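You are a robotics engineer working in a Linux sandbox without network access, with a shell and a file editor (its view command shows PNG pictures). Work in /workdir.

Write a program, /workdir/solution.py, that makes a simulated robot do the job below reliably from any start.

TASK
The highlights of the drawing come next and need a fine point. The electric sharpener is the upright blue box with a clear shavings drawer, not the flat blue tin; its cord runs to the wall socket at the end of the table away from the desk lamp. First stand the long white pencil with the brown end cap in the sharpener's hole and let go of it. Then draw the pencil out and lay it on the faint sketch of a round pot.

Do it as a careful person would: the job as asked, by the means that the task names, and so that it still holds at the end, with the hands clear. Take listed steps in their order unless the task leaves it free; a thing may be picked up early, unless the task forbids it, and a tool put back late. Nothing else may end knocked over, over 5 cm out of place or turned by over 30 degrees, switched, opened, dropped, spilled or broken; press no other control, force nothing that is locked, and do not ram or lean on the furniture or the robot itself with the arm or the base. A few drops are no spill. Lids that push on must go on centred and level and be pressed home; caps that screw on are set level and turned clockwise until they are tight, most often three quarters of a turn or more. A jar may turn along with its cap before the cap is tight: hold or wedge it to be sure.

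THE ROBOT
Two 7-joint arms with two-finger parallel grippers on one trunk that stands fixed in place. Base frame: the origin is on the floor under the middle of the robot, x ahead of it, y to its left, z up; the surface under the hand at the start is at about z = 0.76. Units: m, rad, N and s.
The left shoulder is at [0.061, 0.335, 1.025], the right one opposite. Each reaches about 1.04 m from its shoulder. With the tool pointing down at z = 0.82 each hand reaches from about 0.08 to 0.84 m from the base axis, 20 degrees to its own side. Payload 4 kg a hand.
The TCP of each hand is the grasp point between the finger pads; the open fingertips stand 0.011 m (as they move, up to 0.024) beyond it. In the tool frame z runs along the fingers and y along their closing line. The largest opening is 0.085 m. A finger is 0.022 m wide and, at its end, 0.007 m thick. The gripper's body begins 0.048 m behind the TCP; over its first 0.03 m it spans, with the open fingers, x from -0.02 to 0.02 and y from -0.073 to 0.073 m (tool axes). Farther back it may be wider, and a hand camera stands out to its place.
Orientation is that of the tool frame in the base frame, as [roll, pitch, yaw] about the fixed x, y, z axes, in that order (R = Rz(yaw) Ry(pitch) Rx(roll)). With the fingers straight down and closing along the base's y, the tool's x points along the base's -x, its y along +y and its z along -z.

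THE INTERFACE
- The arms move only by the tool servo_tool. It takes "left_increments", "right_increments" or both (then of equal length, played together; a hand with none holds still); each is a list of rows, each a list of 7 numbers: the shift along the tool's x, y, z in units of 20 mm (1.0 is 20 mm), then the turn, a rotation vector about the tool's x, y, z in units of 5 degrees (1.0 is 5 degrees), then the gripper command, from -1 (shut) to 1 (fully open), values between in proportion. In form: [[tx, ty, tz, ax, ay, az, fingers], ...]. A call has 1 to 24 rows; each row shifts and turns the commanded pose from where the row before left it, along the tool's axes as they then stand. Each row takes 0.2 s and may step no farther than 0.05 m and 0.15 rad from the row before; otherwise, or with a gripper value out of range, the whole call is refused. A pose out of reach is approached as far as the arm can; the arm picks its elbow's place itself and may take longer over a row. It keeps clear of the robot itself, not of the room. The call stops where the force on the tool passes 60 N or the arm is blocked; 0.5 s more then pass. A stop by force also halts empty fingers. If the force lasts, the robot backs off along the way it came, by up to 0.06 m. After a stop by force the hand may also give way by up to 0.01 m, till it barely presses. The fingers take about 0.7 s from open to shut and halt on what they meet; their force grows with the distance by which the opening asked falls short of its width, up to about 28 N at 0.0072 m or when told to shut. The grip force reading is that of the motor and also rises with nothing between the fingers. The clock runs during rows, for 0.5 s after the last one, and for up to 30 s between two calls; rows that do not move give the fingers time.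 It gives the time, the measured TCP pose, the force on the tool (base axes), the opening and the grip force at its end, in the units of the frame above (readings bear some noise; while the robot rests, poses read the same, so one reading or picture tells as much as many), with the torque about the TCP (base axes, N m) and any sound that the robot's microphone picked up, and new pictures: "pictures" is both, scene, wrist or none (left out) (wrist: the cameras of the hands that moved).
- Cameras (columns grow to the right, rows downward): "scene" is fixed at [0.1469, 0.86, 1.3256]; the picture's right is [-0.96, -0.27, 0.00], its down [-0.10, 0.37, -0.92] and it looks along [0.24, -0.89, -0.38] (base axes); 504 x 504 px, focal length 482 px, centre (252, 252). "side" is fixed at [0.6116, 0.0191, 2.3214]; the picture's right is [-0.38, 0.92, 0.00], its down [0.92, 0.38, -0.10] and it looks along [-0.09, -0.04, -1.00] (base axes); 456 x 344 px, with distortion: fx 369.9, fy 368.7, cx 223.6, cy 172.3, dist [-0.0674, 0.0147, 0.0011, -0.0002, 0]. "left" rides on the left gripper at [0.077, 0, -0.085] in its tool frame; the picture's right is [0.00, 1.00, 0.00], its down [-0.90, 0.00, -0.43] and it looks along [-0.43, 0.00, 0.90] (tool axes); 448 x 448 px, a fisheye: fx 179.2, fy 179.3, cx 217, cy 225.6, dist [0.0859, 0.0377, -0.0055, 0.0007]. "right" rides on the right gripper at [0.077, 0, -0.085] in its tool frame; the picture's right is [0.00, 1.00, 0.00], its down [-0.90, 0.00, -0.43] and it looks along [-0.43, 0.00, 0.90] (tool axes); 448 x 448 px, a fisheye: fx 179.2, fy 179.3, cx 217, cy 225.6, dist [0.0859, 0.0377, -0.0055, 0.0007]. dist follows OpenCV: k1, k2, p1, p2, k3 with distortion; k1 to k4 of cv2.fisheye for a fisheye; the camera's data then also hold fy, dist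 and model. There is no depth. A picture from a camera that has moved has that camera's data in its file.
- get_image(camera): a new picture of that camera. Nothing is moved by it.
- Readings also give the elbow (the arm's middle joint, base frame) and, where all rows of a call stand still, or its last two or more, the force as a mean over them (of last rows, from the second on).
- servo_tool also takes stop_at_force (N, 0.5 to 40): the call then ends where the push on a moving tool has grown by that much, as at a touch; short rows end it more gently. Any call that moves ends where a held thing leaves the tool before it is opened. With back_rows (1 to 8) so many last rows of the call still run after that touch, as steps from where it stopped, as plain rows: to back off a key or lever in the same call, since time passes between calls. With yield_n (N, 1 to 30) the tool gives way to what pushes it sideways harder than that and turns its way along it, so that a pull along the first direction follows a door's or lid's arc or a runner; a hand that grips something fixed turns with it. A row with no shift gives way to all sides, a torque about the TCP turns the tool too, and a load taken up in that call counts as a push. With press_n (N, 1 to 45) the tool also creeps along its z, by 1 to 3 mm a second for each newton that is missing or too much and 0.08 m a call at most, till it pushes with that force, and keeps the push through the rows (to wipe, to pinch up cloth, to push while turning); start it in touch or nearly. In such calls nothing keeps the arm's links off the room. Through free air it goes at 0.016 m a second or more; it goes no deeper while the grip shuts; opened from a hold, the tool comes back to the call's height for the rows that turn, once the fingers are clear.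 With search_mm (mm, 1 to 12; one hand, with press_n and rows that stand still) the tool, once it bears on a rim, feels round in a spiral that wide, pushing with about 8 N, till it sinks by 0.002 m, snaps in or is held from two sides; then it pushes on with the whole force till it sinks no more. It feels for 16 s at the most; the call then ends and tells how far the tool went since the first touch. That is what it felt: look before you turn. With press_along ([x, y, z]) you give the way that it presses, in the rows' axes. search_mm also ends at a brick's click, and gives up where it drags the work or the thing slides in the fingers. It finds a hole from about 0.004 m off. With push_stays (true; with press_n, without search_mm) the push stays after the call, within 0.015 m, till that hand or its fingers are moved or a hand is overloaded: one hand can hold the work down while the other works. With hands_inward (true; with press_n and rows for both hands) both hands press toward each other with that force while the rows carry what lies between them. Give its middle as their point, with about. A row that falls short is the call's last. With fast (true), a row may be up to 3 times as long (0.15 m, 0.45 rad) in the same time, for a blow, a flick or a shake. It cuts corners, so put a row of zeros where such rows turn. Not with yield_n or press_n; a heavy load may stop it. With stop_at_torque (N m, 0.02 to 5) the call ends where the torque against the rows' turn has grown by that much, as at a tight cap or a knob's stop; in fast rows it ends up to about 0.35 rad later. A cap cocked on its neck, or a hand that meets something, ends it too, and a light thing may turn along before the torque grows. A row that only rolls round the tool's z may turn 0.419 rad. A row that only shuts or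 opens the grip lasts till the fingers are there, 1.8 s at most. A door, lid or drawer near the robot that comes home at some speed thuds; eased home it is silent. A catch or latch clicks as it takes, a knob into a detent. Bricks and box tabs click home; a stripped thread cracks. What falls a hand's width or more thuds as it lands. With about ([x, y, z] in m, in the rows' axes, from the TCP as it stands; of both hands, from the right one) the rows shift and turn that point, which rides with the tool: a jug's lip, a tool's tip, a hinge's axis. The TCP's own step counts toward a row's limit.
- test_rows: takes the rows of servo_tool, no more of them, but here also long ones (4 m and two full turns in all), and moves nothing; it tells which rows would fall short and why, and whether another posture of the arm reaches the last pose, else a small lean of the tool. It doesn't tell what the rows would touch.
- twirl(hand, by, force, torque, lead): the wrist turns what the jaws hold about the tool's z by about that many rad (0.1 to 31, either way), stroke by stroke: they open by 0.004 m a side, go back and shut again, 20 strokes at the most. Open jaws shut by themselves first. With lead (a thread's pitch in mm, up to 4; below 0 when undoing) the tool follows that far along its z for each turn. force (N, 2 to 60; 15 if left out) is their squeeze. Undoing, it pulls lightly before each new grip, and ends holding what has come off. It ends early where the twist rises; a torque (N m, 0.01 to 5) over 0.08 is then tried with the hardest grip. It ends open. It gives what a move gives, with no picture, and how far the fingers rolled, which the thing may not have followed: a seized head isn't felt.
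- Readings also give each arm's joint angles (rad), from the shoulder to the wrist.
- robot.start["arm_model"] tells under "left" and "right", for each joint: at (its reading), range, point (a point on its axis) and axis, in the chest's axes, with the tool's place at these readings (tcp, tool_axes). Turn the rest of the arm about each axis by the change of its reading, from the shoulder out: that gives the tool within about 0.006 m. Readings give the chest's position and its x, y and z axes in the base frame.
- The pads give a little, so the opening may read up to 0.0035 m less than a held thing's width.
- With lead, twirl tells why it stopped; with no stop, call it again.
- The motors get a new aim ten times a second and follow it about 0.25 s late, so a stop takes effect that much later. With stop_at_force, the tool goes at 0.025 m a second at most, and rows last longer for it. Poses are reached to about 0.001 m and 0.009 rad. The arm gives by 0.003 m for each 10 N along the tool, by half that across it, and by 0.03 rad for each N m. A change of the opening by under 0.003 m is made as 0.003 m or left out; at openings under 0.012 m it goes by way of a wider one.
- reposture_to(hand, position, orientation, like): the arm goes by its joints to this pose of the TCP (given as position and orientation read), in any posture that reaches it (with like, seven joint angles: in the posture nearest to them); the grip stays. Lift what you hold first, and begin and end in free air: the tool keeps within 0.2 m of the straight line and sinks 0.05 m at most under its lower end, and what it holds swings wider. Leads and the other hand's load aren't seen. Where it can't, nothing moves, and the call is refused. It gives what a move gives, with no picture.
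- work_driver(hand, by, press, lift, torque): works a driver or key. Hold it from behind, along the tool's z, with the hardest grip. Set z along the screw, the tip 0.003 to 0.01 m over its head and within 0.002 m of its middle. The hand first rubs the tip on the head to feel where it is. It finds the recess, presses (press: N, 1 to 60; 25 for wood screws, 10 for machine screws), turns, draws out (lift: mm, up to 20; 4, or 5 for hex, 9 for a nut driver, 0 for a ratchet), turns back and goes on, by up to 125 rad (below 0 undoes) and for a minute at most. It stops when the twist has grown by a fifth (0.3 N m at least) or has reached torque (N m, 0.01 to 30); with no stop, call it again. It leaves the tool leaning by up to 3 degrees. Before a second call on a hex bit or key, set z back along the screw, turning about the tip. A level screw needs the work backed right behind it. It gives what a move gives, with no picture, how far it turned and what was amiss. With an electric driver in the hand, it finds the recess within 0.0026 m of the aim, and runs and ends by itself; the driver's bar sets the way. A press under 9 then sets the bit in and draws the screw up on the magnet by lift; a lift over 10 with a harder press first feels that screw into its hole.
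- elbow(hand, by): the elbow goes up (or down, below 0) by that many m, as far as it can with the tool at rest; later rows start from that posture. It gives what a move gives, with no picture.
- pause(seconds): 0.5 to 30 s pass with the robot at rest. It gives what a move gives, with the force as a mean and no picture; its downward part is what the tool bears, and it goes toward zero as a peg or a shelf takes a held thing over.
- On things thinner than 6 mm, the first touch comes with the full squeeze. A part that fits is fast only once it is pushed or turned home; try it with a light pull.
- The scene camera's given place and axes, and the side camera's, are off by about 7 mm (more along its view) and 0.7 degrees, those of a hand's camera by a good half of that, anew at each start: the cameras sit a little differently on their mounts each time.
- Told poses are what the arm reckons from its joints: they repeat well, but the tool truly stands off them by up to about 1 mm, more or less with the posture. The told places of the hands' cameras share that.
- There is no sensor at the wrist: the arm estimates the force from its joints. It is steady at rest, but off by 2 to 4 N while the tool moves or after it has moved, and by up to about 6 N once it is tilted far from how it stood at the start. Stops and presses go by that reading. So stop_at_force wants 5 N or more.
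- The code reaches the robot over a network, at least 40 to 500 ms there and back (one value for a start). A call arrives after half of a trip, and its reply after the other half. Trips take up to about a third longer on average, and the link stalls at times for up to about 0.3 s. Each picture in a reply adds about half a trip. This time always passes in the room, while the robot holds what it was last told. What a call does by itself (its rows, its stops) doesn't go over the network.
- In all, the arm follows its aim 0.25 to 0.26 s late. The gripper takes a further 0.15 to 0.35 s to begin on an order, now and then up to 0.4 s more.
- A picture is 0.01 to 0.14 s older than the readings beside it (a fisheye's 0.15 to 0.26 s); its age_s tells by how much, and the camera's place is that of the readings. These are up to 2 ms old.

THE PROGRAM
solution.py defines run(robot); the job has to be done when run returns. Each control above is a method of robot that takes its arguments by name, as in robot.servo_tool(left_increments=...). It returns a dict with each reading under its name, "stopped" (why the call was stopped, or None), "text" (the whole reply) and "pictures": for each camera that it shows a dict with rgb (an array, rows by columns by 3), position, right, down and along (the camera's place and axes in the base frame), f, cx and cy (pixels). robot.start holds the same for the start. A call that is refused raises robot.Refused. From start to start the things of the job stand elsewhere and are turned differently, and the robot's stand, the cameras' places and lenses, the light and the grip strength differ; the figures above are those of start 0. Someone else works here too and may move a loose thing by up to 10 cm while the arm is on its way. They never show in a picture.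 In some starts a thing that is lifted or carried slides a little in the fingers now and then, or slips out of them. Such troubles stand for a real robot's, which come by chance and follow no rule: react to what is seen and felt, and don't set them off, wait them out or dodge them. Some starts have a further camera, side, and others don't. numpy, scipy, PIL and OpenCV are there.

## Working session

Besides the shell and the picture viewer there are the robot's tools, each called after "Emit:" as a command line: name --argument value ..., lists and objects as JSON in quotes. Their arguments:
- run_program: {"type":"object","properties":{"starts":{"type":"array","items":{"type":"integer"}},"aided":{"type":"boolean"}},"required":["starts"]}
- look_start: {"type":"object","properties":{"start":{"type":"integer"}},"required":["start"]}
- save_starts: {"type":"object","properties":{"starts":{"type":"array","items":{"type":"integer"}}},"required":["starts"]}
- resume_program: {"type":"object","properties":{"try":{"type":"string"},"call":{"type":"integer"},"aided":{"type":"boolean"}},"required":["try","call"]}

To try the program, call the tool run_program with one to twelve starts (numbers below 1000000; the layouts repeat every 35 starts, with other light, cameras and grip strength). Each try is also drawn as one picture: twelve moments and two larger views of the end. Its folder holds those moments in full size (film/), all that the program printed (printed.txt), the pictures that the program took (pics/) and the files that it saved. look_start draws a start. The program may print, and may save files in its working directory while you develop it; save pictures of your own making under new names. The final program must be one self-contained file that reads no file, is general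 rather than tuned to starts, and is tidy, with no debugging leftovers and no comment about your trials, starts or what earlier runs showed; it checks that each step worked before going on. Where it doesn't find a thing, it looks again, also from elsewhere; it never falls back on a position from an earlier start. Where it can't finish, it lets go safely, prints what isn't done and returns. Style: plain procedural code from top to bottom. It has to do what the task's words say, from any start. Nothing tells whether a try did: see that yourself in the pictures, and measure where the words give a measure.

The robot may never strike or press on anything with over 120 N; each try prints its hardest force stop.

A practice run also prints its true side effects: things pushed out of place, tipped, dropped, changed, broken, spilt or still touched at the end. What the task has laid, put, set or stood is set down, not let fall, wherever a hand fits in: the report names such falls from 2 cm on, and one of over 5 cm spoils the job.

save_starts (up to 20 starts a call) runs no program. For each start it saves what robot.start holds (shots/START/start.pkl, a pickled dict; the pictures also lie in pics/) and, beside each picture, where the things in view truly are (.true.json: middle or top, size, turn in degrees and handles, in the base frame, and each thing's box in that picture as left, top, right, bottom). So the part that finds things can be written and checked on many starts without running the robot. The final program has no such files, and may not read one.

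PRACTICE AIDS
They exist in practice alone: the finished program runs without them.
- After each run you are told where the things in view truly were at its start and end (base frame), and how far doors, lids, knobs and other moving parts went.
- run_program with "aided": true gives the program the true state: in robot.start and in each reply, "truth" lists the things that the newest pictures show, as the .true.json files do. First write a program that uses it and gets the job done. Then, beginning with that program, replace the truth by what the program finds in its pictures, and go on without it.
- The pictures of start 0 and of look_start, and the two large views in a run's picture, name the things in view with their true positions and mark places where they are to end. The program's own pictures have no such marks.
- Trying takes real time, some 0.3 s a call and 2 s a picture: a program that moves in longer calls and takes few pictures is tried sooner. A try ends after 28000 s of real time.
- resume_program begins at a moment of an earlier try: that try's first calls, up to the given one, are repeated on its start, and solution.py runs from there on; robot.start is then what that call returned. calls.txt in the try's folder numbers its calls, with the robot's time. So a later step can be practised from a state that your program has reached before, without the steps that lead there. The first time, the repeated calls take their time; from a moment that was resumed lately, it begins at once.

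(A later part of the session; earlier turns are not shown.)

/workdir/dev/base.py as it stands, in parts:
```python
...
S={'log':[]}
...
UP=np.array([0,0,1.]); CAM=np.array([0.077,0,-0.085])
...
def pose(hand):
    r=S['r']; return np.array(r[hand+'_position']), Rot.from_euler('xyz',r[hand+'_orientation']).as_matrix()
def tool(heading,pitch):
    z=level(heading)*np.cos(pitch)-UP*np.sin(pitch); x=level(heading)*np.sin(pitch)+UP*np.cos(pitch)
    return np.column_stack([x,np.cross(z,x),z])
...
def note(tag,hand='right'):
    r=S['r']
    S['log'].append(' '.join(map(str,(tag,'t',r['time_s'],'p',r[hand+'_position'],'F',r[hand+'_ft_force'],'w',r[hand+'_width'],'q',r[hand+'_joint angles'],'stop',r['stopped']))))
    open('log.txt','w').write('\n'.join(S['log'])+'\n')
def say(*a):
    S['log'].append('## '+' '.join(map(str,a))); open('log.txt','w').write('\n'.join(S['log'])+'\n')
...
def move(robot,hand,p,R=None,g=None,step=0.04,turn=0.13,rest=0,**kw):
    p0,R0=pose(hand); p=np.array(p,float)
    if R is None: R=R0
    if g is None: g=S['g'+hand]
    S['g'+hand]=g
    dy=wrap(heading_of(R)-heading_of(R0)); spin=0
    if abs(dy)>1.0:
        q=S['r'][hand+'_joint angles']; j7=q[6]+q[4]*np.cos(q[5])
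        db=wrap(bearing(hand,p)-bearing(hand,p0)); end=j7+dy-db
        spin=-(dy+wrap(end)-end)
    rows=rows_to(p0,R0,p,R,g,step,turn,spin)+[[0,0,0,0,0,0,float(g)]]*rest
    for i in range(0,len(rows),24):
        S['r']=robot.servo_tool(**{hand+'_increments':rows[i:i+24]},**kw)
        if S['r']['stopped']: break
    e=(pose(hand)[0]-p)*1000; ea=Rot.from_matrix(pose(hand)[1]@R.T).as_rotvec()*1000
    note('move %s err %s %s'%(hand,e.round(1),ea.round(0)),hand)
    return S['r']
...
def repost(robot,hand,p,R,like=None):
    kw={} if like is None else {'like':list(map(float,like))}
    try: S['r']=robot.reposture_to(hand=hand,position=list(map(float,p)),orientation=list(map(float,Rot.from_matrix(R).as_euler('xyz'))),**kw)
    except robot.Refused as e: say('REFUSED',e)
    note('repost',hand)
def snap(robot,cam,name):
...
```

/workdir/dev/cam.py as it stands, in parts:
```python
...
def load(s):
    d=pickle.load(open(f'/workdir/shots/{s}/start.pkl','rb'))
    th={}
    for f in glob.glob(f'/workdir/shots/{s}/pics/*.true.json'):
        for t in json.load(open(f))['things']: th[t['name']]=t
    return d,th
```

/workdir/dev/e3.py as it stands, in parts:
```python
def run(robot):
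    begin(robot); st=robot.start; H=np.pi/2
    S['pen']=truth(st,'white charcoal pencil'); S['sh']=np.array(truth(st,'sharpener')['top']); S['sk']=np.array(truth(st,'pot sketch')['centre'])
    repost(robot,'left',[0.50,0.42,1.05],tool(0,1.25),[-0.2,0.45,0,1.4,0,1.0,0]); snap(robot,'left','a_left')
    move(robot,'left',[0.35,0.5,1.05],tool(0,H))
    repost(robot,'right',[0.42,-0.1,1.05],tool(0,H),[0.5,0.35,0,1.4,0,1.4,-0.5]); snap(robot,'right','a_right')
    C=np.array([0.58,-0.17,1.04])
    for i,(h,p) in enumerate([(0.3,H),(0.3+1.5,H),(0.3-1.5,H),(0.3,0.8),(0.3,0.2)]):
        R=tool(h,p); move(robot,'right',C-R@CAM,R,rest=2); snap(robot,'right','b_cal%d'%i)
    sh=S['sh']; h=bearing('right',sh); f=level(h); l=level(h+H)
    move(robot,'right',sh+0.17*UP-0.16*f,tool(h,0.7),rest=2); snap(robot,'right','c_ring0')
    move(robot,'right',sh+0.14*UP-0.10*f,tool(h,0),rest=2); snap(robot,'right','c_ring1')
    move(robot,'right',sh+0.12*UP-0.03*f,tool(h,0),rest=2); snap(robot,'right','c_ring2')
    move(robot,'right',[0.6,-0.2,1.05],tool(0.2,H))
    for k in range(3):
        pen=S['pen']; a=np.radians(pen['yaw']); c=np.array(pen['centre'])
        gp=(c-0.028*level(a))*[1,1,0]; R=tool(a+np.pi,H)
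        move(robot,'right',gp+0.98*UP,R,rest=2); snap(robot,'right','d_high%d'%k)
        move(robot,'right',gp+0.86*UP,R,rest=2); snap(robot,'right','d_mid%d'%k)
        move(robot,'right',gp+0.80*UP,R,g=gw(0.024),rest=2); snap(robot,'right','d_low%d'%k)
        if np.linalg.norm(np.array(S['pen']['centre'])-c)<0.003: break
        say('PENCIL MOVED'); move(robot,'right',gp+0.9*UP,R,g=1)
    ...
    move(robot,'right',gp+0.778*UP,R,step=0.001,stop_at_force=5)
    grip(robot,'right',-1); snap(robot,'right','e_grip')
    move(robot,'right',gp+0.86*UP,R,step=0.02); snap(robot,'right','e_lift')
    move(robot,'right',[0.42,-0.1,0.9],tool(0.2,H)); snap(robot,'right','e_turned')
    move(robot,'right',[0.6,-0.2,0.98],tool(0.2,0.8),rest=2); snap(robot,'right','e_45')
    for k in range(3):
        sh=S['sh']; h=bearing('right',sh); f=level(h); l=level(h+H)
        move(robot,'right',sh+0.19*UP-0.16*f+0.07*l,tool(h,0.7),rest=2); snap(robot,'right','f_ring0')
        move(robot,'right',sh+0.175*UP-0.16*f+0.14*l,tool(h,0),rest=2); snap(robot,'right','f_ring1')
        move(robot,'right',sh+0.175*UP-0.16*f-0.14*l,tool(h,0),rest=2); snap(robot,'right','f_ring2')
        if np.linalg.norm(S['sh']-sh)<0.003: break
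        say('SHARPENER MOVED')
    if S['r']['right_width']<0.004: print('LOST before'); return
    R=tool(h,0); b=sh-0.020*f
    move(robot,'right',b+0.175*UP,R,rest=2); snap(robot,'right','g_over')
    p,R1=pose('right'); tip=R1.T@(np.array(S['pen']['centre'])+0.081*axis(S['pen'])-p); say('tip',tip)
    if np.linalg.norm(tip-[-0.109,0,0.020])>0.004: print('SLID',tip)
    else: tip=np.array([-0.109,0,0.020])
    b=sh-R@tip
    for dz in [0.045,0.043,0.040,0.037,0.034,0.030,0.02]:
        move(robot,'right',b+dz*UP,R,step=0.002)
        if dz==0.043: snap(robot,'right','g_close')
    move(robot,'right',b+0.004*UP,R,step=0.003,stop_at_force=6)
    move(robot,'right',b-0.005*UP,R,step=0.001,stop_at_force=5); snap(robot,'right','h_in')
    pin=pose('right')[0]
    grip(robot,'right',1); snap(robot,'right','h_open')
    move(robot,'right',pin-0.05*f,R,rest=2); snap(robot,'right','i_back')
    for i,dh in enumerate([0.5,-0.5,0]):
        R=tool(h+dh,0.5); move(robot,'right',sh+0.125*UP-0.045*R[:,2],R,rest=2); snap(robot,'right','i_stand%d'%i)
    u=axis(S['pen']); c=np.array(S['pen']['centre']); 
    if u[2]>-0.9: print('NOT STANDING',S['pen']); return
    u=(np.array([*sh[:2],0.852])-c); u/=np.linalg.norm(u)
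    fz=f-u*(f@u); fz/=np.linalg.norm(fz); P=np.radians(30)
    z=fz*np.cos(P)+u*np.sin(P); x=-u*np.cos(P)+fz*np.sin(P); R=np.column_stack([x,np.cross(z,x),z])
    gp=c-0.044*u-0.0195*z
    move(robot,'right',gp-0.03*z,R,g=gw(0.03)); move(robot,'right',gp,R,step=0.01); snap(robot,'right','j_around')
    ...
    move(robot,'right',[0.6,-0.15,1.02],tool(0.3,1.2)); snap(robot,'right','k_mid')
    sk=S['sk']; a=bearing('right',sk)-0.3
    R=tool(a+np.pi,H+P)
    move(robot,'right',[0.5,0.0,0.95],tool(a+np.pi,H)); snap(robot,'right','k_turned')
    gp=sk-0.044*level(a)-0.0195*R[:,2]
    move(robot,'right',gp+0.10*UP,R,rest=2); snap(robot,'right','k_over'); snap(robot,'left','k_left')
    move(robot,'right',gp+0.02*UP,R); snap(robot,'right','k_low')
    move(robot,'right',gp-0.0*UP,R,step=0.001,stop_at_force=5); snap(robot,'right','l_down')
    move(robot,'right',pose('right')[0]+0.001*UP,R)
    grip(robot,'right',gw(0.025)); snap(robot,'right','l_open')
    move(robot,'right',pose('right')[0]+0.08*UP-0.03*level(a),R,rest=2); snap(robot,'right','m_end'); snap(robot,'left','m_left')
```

View /workdir/view/m.png

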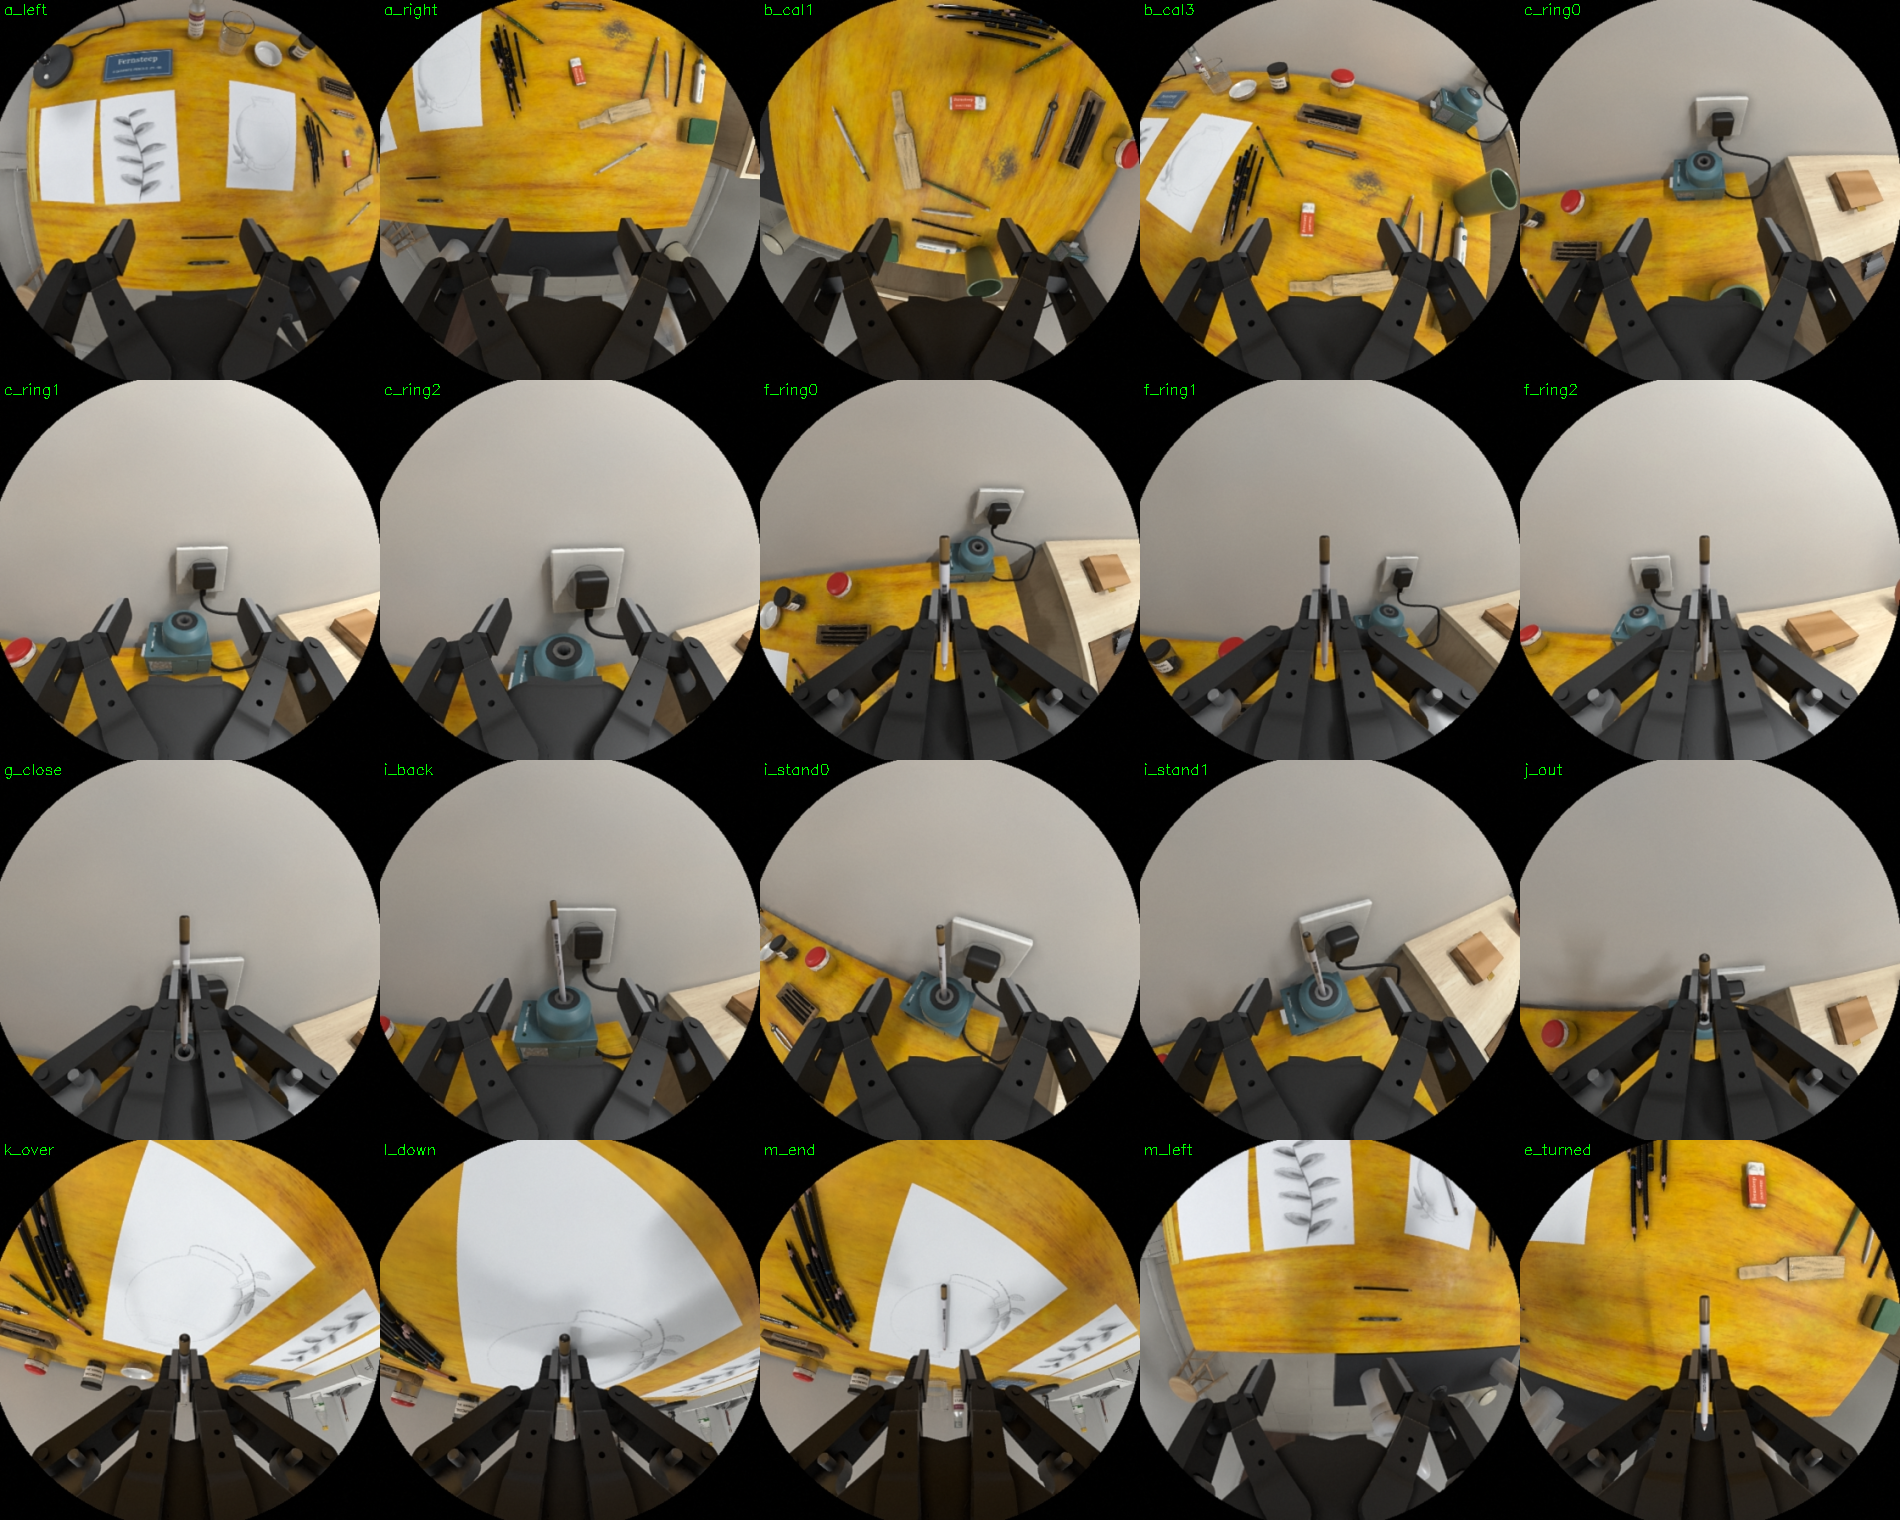

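```bash
cd /workdir/dev; cat > vis.py <<'E'
import numpy as np, cv2, pickle, glob
from scipy.spatial.transform import Rotation as Rot
from scipy.optimize import least_squares
np.set_printoptions(precision=2,suppress=True,linewidth=200)
TABLE=0.76; UP=np.array([0,0,1.])
def corrected(pic, mount):
    axes=np.column_stack([pic['right'],pic['down'],pic['along']])
    return dict(pic, origin=pic['position']+axes@mount[:3], axes=axes@Rot.from_rotvec(mount[3:]).as_matrix())
def bend(pic, angle):
    return angle*np.polyval([*pic['dist'][::-1],1.0],angle**2)
def project(pic, points):
    x,y,z=np.moveaxis((points-pic['origin'])@pic['axes'],-1,0)
    r=np.maximum(np.hypot(x,y),1e-9); s=bend(pic,np.arctan2(r,z))/r
    return np.stack([pic['cx']+pic['f']*x*s,pic['cy']+pic['fy']*y*s],-1)
def rays(pic,px):
    x,y=(px[...,0]-pic['cx'])/pic['f'],(px[...,1]-pic['cy'])/pic['fy']
    r=np.maximum(np.hypot(x,y),1e-9); t=np.linspace(0,1.5,600); a=np.interp(r,bend(pic,t),t)
    return np.stack([x/r*np.sin(a),y/r*np.sin(a),np.cos(a)],-1)@pic['axes'].T
def on_level(pic,px,z):
    d=rays(pic,px); return pic['origin']+d*((z-pic['origin'][2])/d[...,2:])
def sample(pic,points,img=None):
    px=project(pic,points).astype(np.float32)
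    return cv2.remap(pic['rgb'].astype(np.float32) if img is None else img,px[...,0],px[...,1],cv2.INTER_CUBIC)
def grid(centre,half,res):
    t=np.arange(-round(half/res),round(half/res)+1)*res
    return np.asarray(centre)+np.stack([*np.meshgrid(t,t,indexing='ij'),np.zeros((len(t),len(t)))],-1)
def clear(pic,points):
    px=project(pic,points); u,v=px[...,0]-pic['cx'],px[...,1]-pic['cy']
    return (np.hypot(u,v)<1.13*pic['f'])&(v<0.05*pic['f'])
def L(run,name):
    r=pickle.load(open(f'/workdir/runs/{run}/{name}.pkl','rb')); p=list(r['pictures'].values())[0]
    p['truth']={t['name']:t for t in r.get('truth',[])}; p['state']=r.get('state'); return p
def calib(pics,verbose=False):
    views=[corrected(p,np.zeros(6)) for p in pics]
    pts=grid([*views[0]['origin'][:2],TABLE],0.36,0.0015)
    maps=[];masks=[]
    for v in views:
        g=np.log(sample(v,pts).clip(0).mean(-1)+20); g=g-cv2.GaussianBlur(g,(0,0),10)
        maps.append(np.clip(128+200*g,0,255).astype(np.uint8))
        masks.append(cv2.erode(clear(v,pts).astype(np.uint8),np.ones((25,25),np.uint8),borderValue=0))
    pairs=[]
    for i in range(len(views)):
        for j in range(i):
            a=cv2.goodFeaturesToTrack(cv2.GaussianBlur(maps[i],(0,0),1.5),80,0.03,10,mask=masks[i]&masks[j],blockSize=9)
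            if a is None: continue
            b,ok,_=cv2.calcOpticalFlowPyrLK(maps[i],maps[j],a,None,winSize=(21,21),maxLevel=2)
            ok=ok.ravel()>0
            w=[project(views[k],pts[0,0]+np.c_[q[ok,0,::-1]*0.0015,np.zeros(ok.sum())]) for k,q in((i,a),(j,b))]
            pairs.append((i,j,*w))
    def misfit(m):
        v=[corrected(p,m) for p in pics]
        return np.concatenate([(project(v[j],on_level(v[i],a,TABLE))-b).ravel() for i,j,a,b in pairs])
    fit=least_squares(misfit,np.zeros(6),loss='soft_l1',f_scale=0.2,x_scale=0.003)
    if verbose: print([len(p[2]) for p in pairs],'median resid',np.median(abs(fit.fun)).round(3),'before',np.median(abs(misfit(np.zeros(6)))).round(2),fit.x*1000)
    return fit.x
E
cat > t1.py <<'E'
from vis import *
rows=[]
for run in ['005_start1','005_start4','005_start19']:
    P=[L(run,'b_cal%d'%i) for i in range(5)]
    for sub in [(0,1,2,3,4),(0,1,2,3),(1,2,3),(0,1,3),(0,2,3)]:
        m=calib([P[i] for i in sub],True)
    m=calib(P[:4])
    row=[]
    for n in ['c_ring0','c_ring1','c_ring2','f_ring0','f_ring1','f_ring2','g_close','i_stand0']:
        p=corrected(L(run,n),m); c=np.array([*L(run,'c_ring0')['truth']['sharpener']['top'][:2],0.865])
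        im=sample(p,grid(c,0.028,0.00025)).clip(0,255).astype(np.uint8)[...,::-1].copy()
        cv2.circle(im,(112,112),1,(0,0,255),-1); cv2.circle(im,(112,112),72,(0,0,255),1)
        row.append(im)
    rows.append(np.hstack(row))
cv2.imwrite('/workdir/view/z.png',np.vstack(rows))
E
python3 t1.py
```

```text
[30, 26, 36, 12, 27, 31, 8, 8] median resid 0.153 before 2.2 [  2.47  -3.06   2.85 -15.45  -2.07  10.86]
[30, 26, 36, 12, 27, 31] median resid 0.147 before 2.37 [  2.45  -3.08   2.85 -15.49  -2.07  11.05]
[36, 27, 31] median resid 0.112 before 2.37 [  2.42  -3.11   2.75 -15.66  -1.9   10.93]
[30, 12, 27] median resid 0.152 before 2.13 [  1.99  -2.72   3.26 -14.16  -0.58  11.55]
[26, 12, 31] median resid 0.152 before 1.92 [  3.12  -2.69   3.21 -13.86  -4.07  10.21]
[25, 22, 38, 6, 24, 28, 7, 19] median resid 0.209 before 1.29 [-0.4   1.52  3.84  2.41  2.82  0.61]
[25, 22, 38, 6, 24, 28] median resid 0.185 before 1.31 [-0.31  1.51  3.72  2.26  2.38  0.95]
[37, 25, 28] median resid 0.13 before 1.05 [-0.17  1.85  3.57  3.42  1.99  1.34]
[25, 6, 24] median resid 0.116 before 1.35 [-0.24  2.03  4.37  2.93  3.14 -1.73]
[22, 6, 28] median resid 0.114 before 1.25 [ 0.42  2.15  4.29  6.34  0.21 -3.33]
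[31, 24, 26, 8, 15, 29, 2, 3] median resid 0.101 before 4.37 [-2.74  1.64 -0.71 -8.53 -4.26 -2.89]
[31, 24, 26, 8, 15, 29] median resid 0.106 before 4.45 [-2.73  1.56 -0.75 -8.8  -4.37 -2.67]
[27, 15, 25] median resid 0.111 before 4.67 [-2.76  1.73 -0.75 -8.41 -4.33 -2.74]
[31, 8, 15] median resid 0.066 before 0.92 [-2.78  1.41 -0.76 -9.34 -4.3  -2.54]
[24, 8, 29] median resid 0.112 before 0.96 [-2.27  1.95 -0.51 -7.23 -5.5  -3.55]
```

View /workdir/view/z.png

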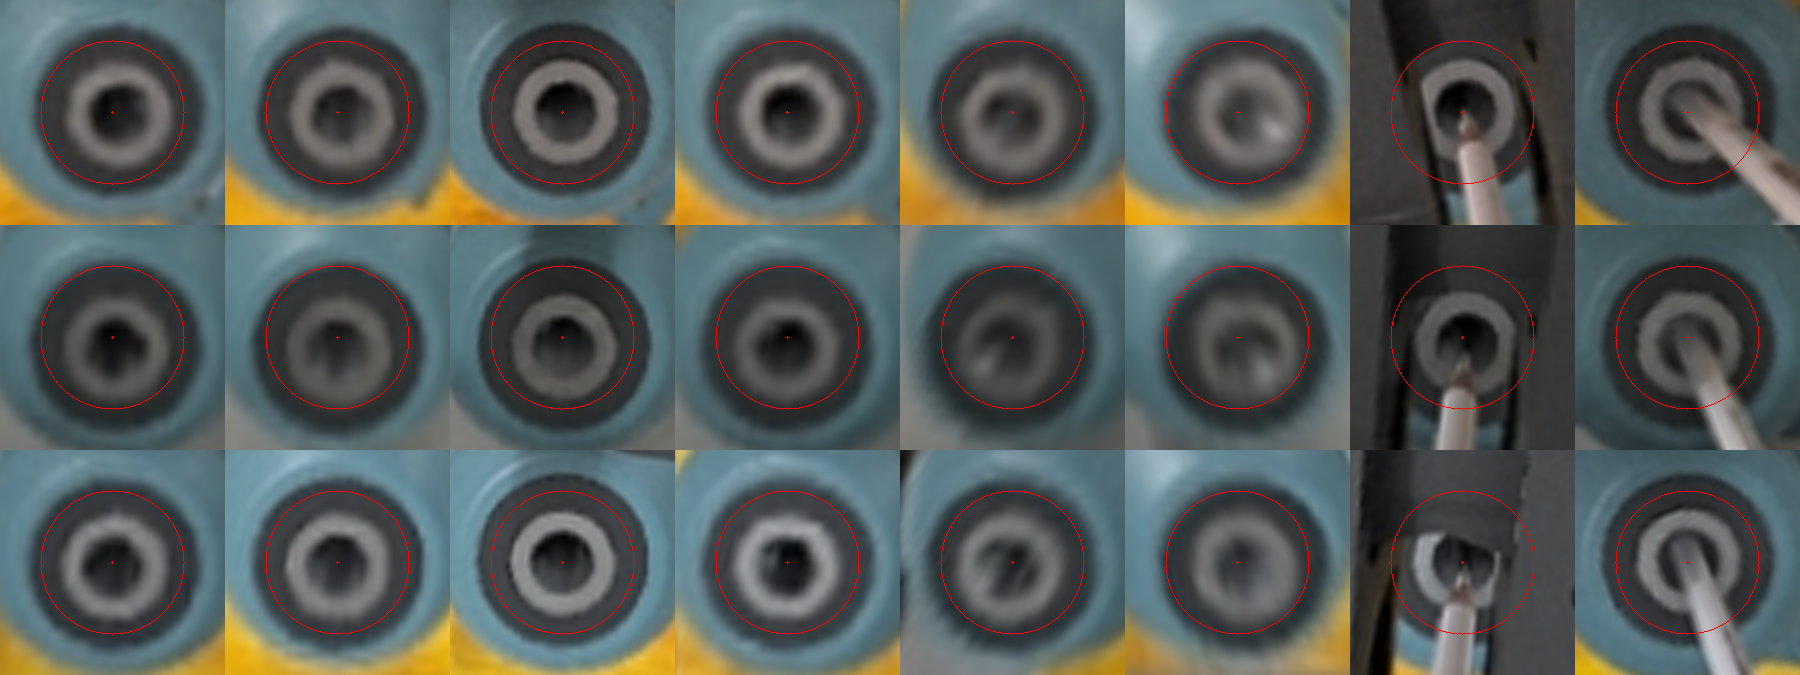

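```bash
cd /workdir; python3 - <<'E'
s=open('dev/base.py').read()
s=s.replace("""    p0,R0=pose(hand); p=np.array(p,float)
    if R is None: R=R0""","""    p0,R0=S.get('aim'+hand) or pose(hand); p=np.array(p,float)
    if R is None: R=R0""")
s=s.replace("""    e=(pose(hand)[0]-p)*1000""","""    S['aim'+hand]=(p,R)
    if S['r']['stopped']:
        t=np.clip((pose(hand)[0]-p0)@(p-p0)/max((p-p0)@(p-p0),1e-12),0,1)
        S['aim'+hand]=(p0+t*(p-p0),R) if Rot.from_matrix(R0.T@R).magnitude()<1e-3 else None
    e=(pose(hand)[0]-p)*1000""")
s=s.replace("""    except robot.Refused as e: say('REFUSED',e)
    note('repost',hand)""","""    except robot.Refused as e: say('REFUSED',e); print('REFUSED',e); return move(robot,hand,p,R)
    S['aim'+hand]=(np.array(p,float),R)
    note('repost %s'%((pose(hand)[0]-p)*1000).round(1),hand)""")
open('dev/base.py','w').write(s)
s=open('dev/e3.py').read()
s=s.replace(",(0.3,0.8),(0.3,0.2)]",",(0.0,0.8)]")
s=s.replace("""    move(robot,'right',sh+0.14*UP-0.10*f,tool(h,0),rest=2); snap(robot,'right','c_ring1')
    move(robot,'right',sh+0.12*UP-0.03*f,tool(h,0),rest=2); snap(robot,'right','c_ring2')
""","")
s=s.replace("""        move(robot,'right',sh+0.175*UP-0.16*f+0.14*l,tool(h,0),rest=2); snap(robot,'right','f_ring1')
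        move(robot,'right',sh+0.175*UP-0.16*f-0.14*l,tool(h,0),rest=2); snap(robot,'right','f_ring2')
""","""        move(robot,'right',sh+0.17*UP-0.08*f+0.08*l,tool(h,0.5),rest=2); snap(robot,'right','f_ring1')
        move(robot,'right',sh+0.17*UP-0.08*f-0.08*l,tool(h,0.5),rest=2); snap(robot,'right','f_ring2')
""")
s=s.replace("for i,dh in enumerate([0.5,-0.5,0]):","for i,dh in enumerate([0]):")
s=s.replace("if S['r']['right_width']<0.004: print('LOST before'); return","if S['r']['right_width']<0.004:\n        print('LOST before'); move(robot,'right',[0.6,-0.2,1.05],tool(0,1.2),g=1); snap(robot,'right','x_lost'); return")
s=s.replace("    pin=pose('right')[0]\n","    pin=S['aimright'][0]\n").replace("pose('right')[0]+0.001*UP","S['aimright'][0]+0.001*UP")
open('dev/e3.py','w').write(s)
E
cat dev/base.py dev/e3.py > solution.py
```

```text
(no output)
```

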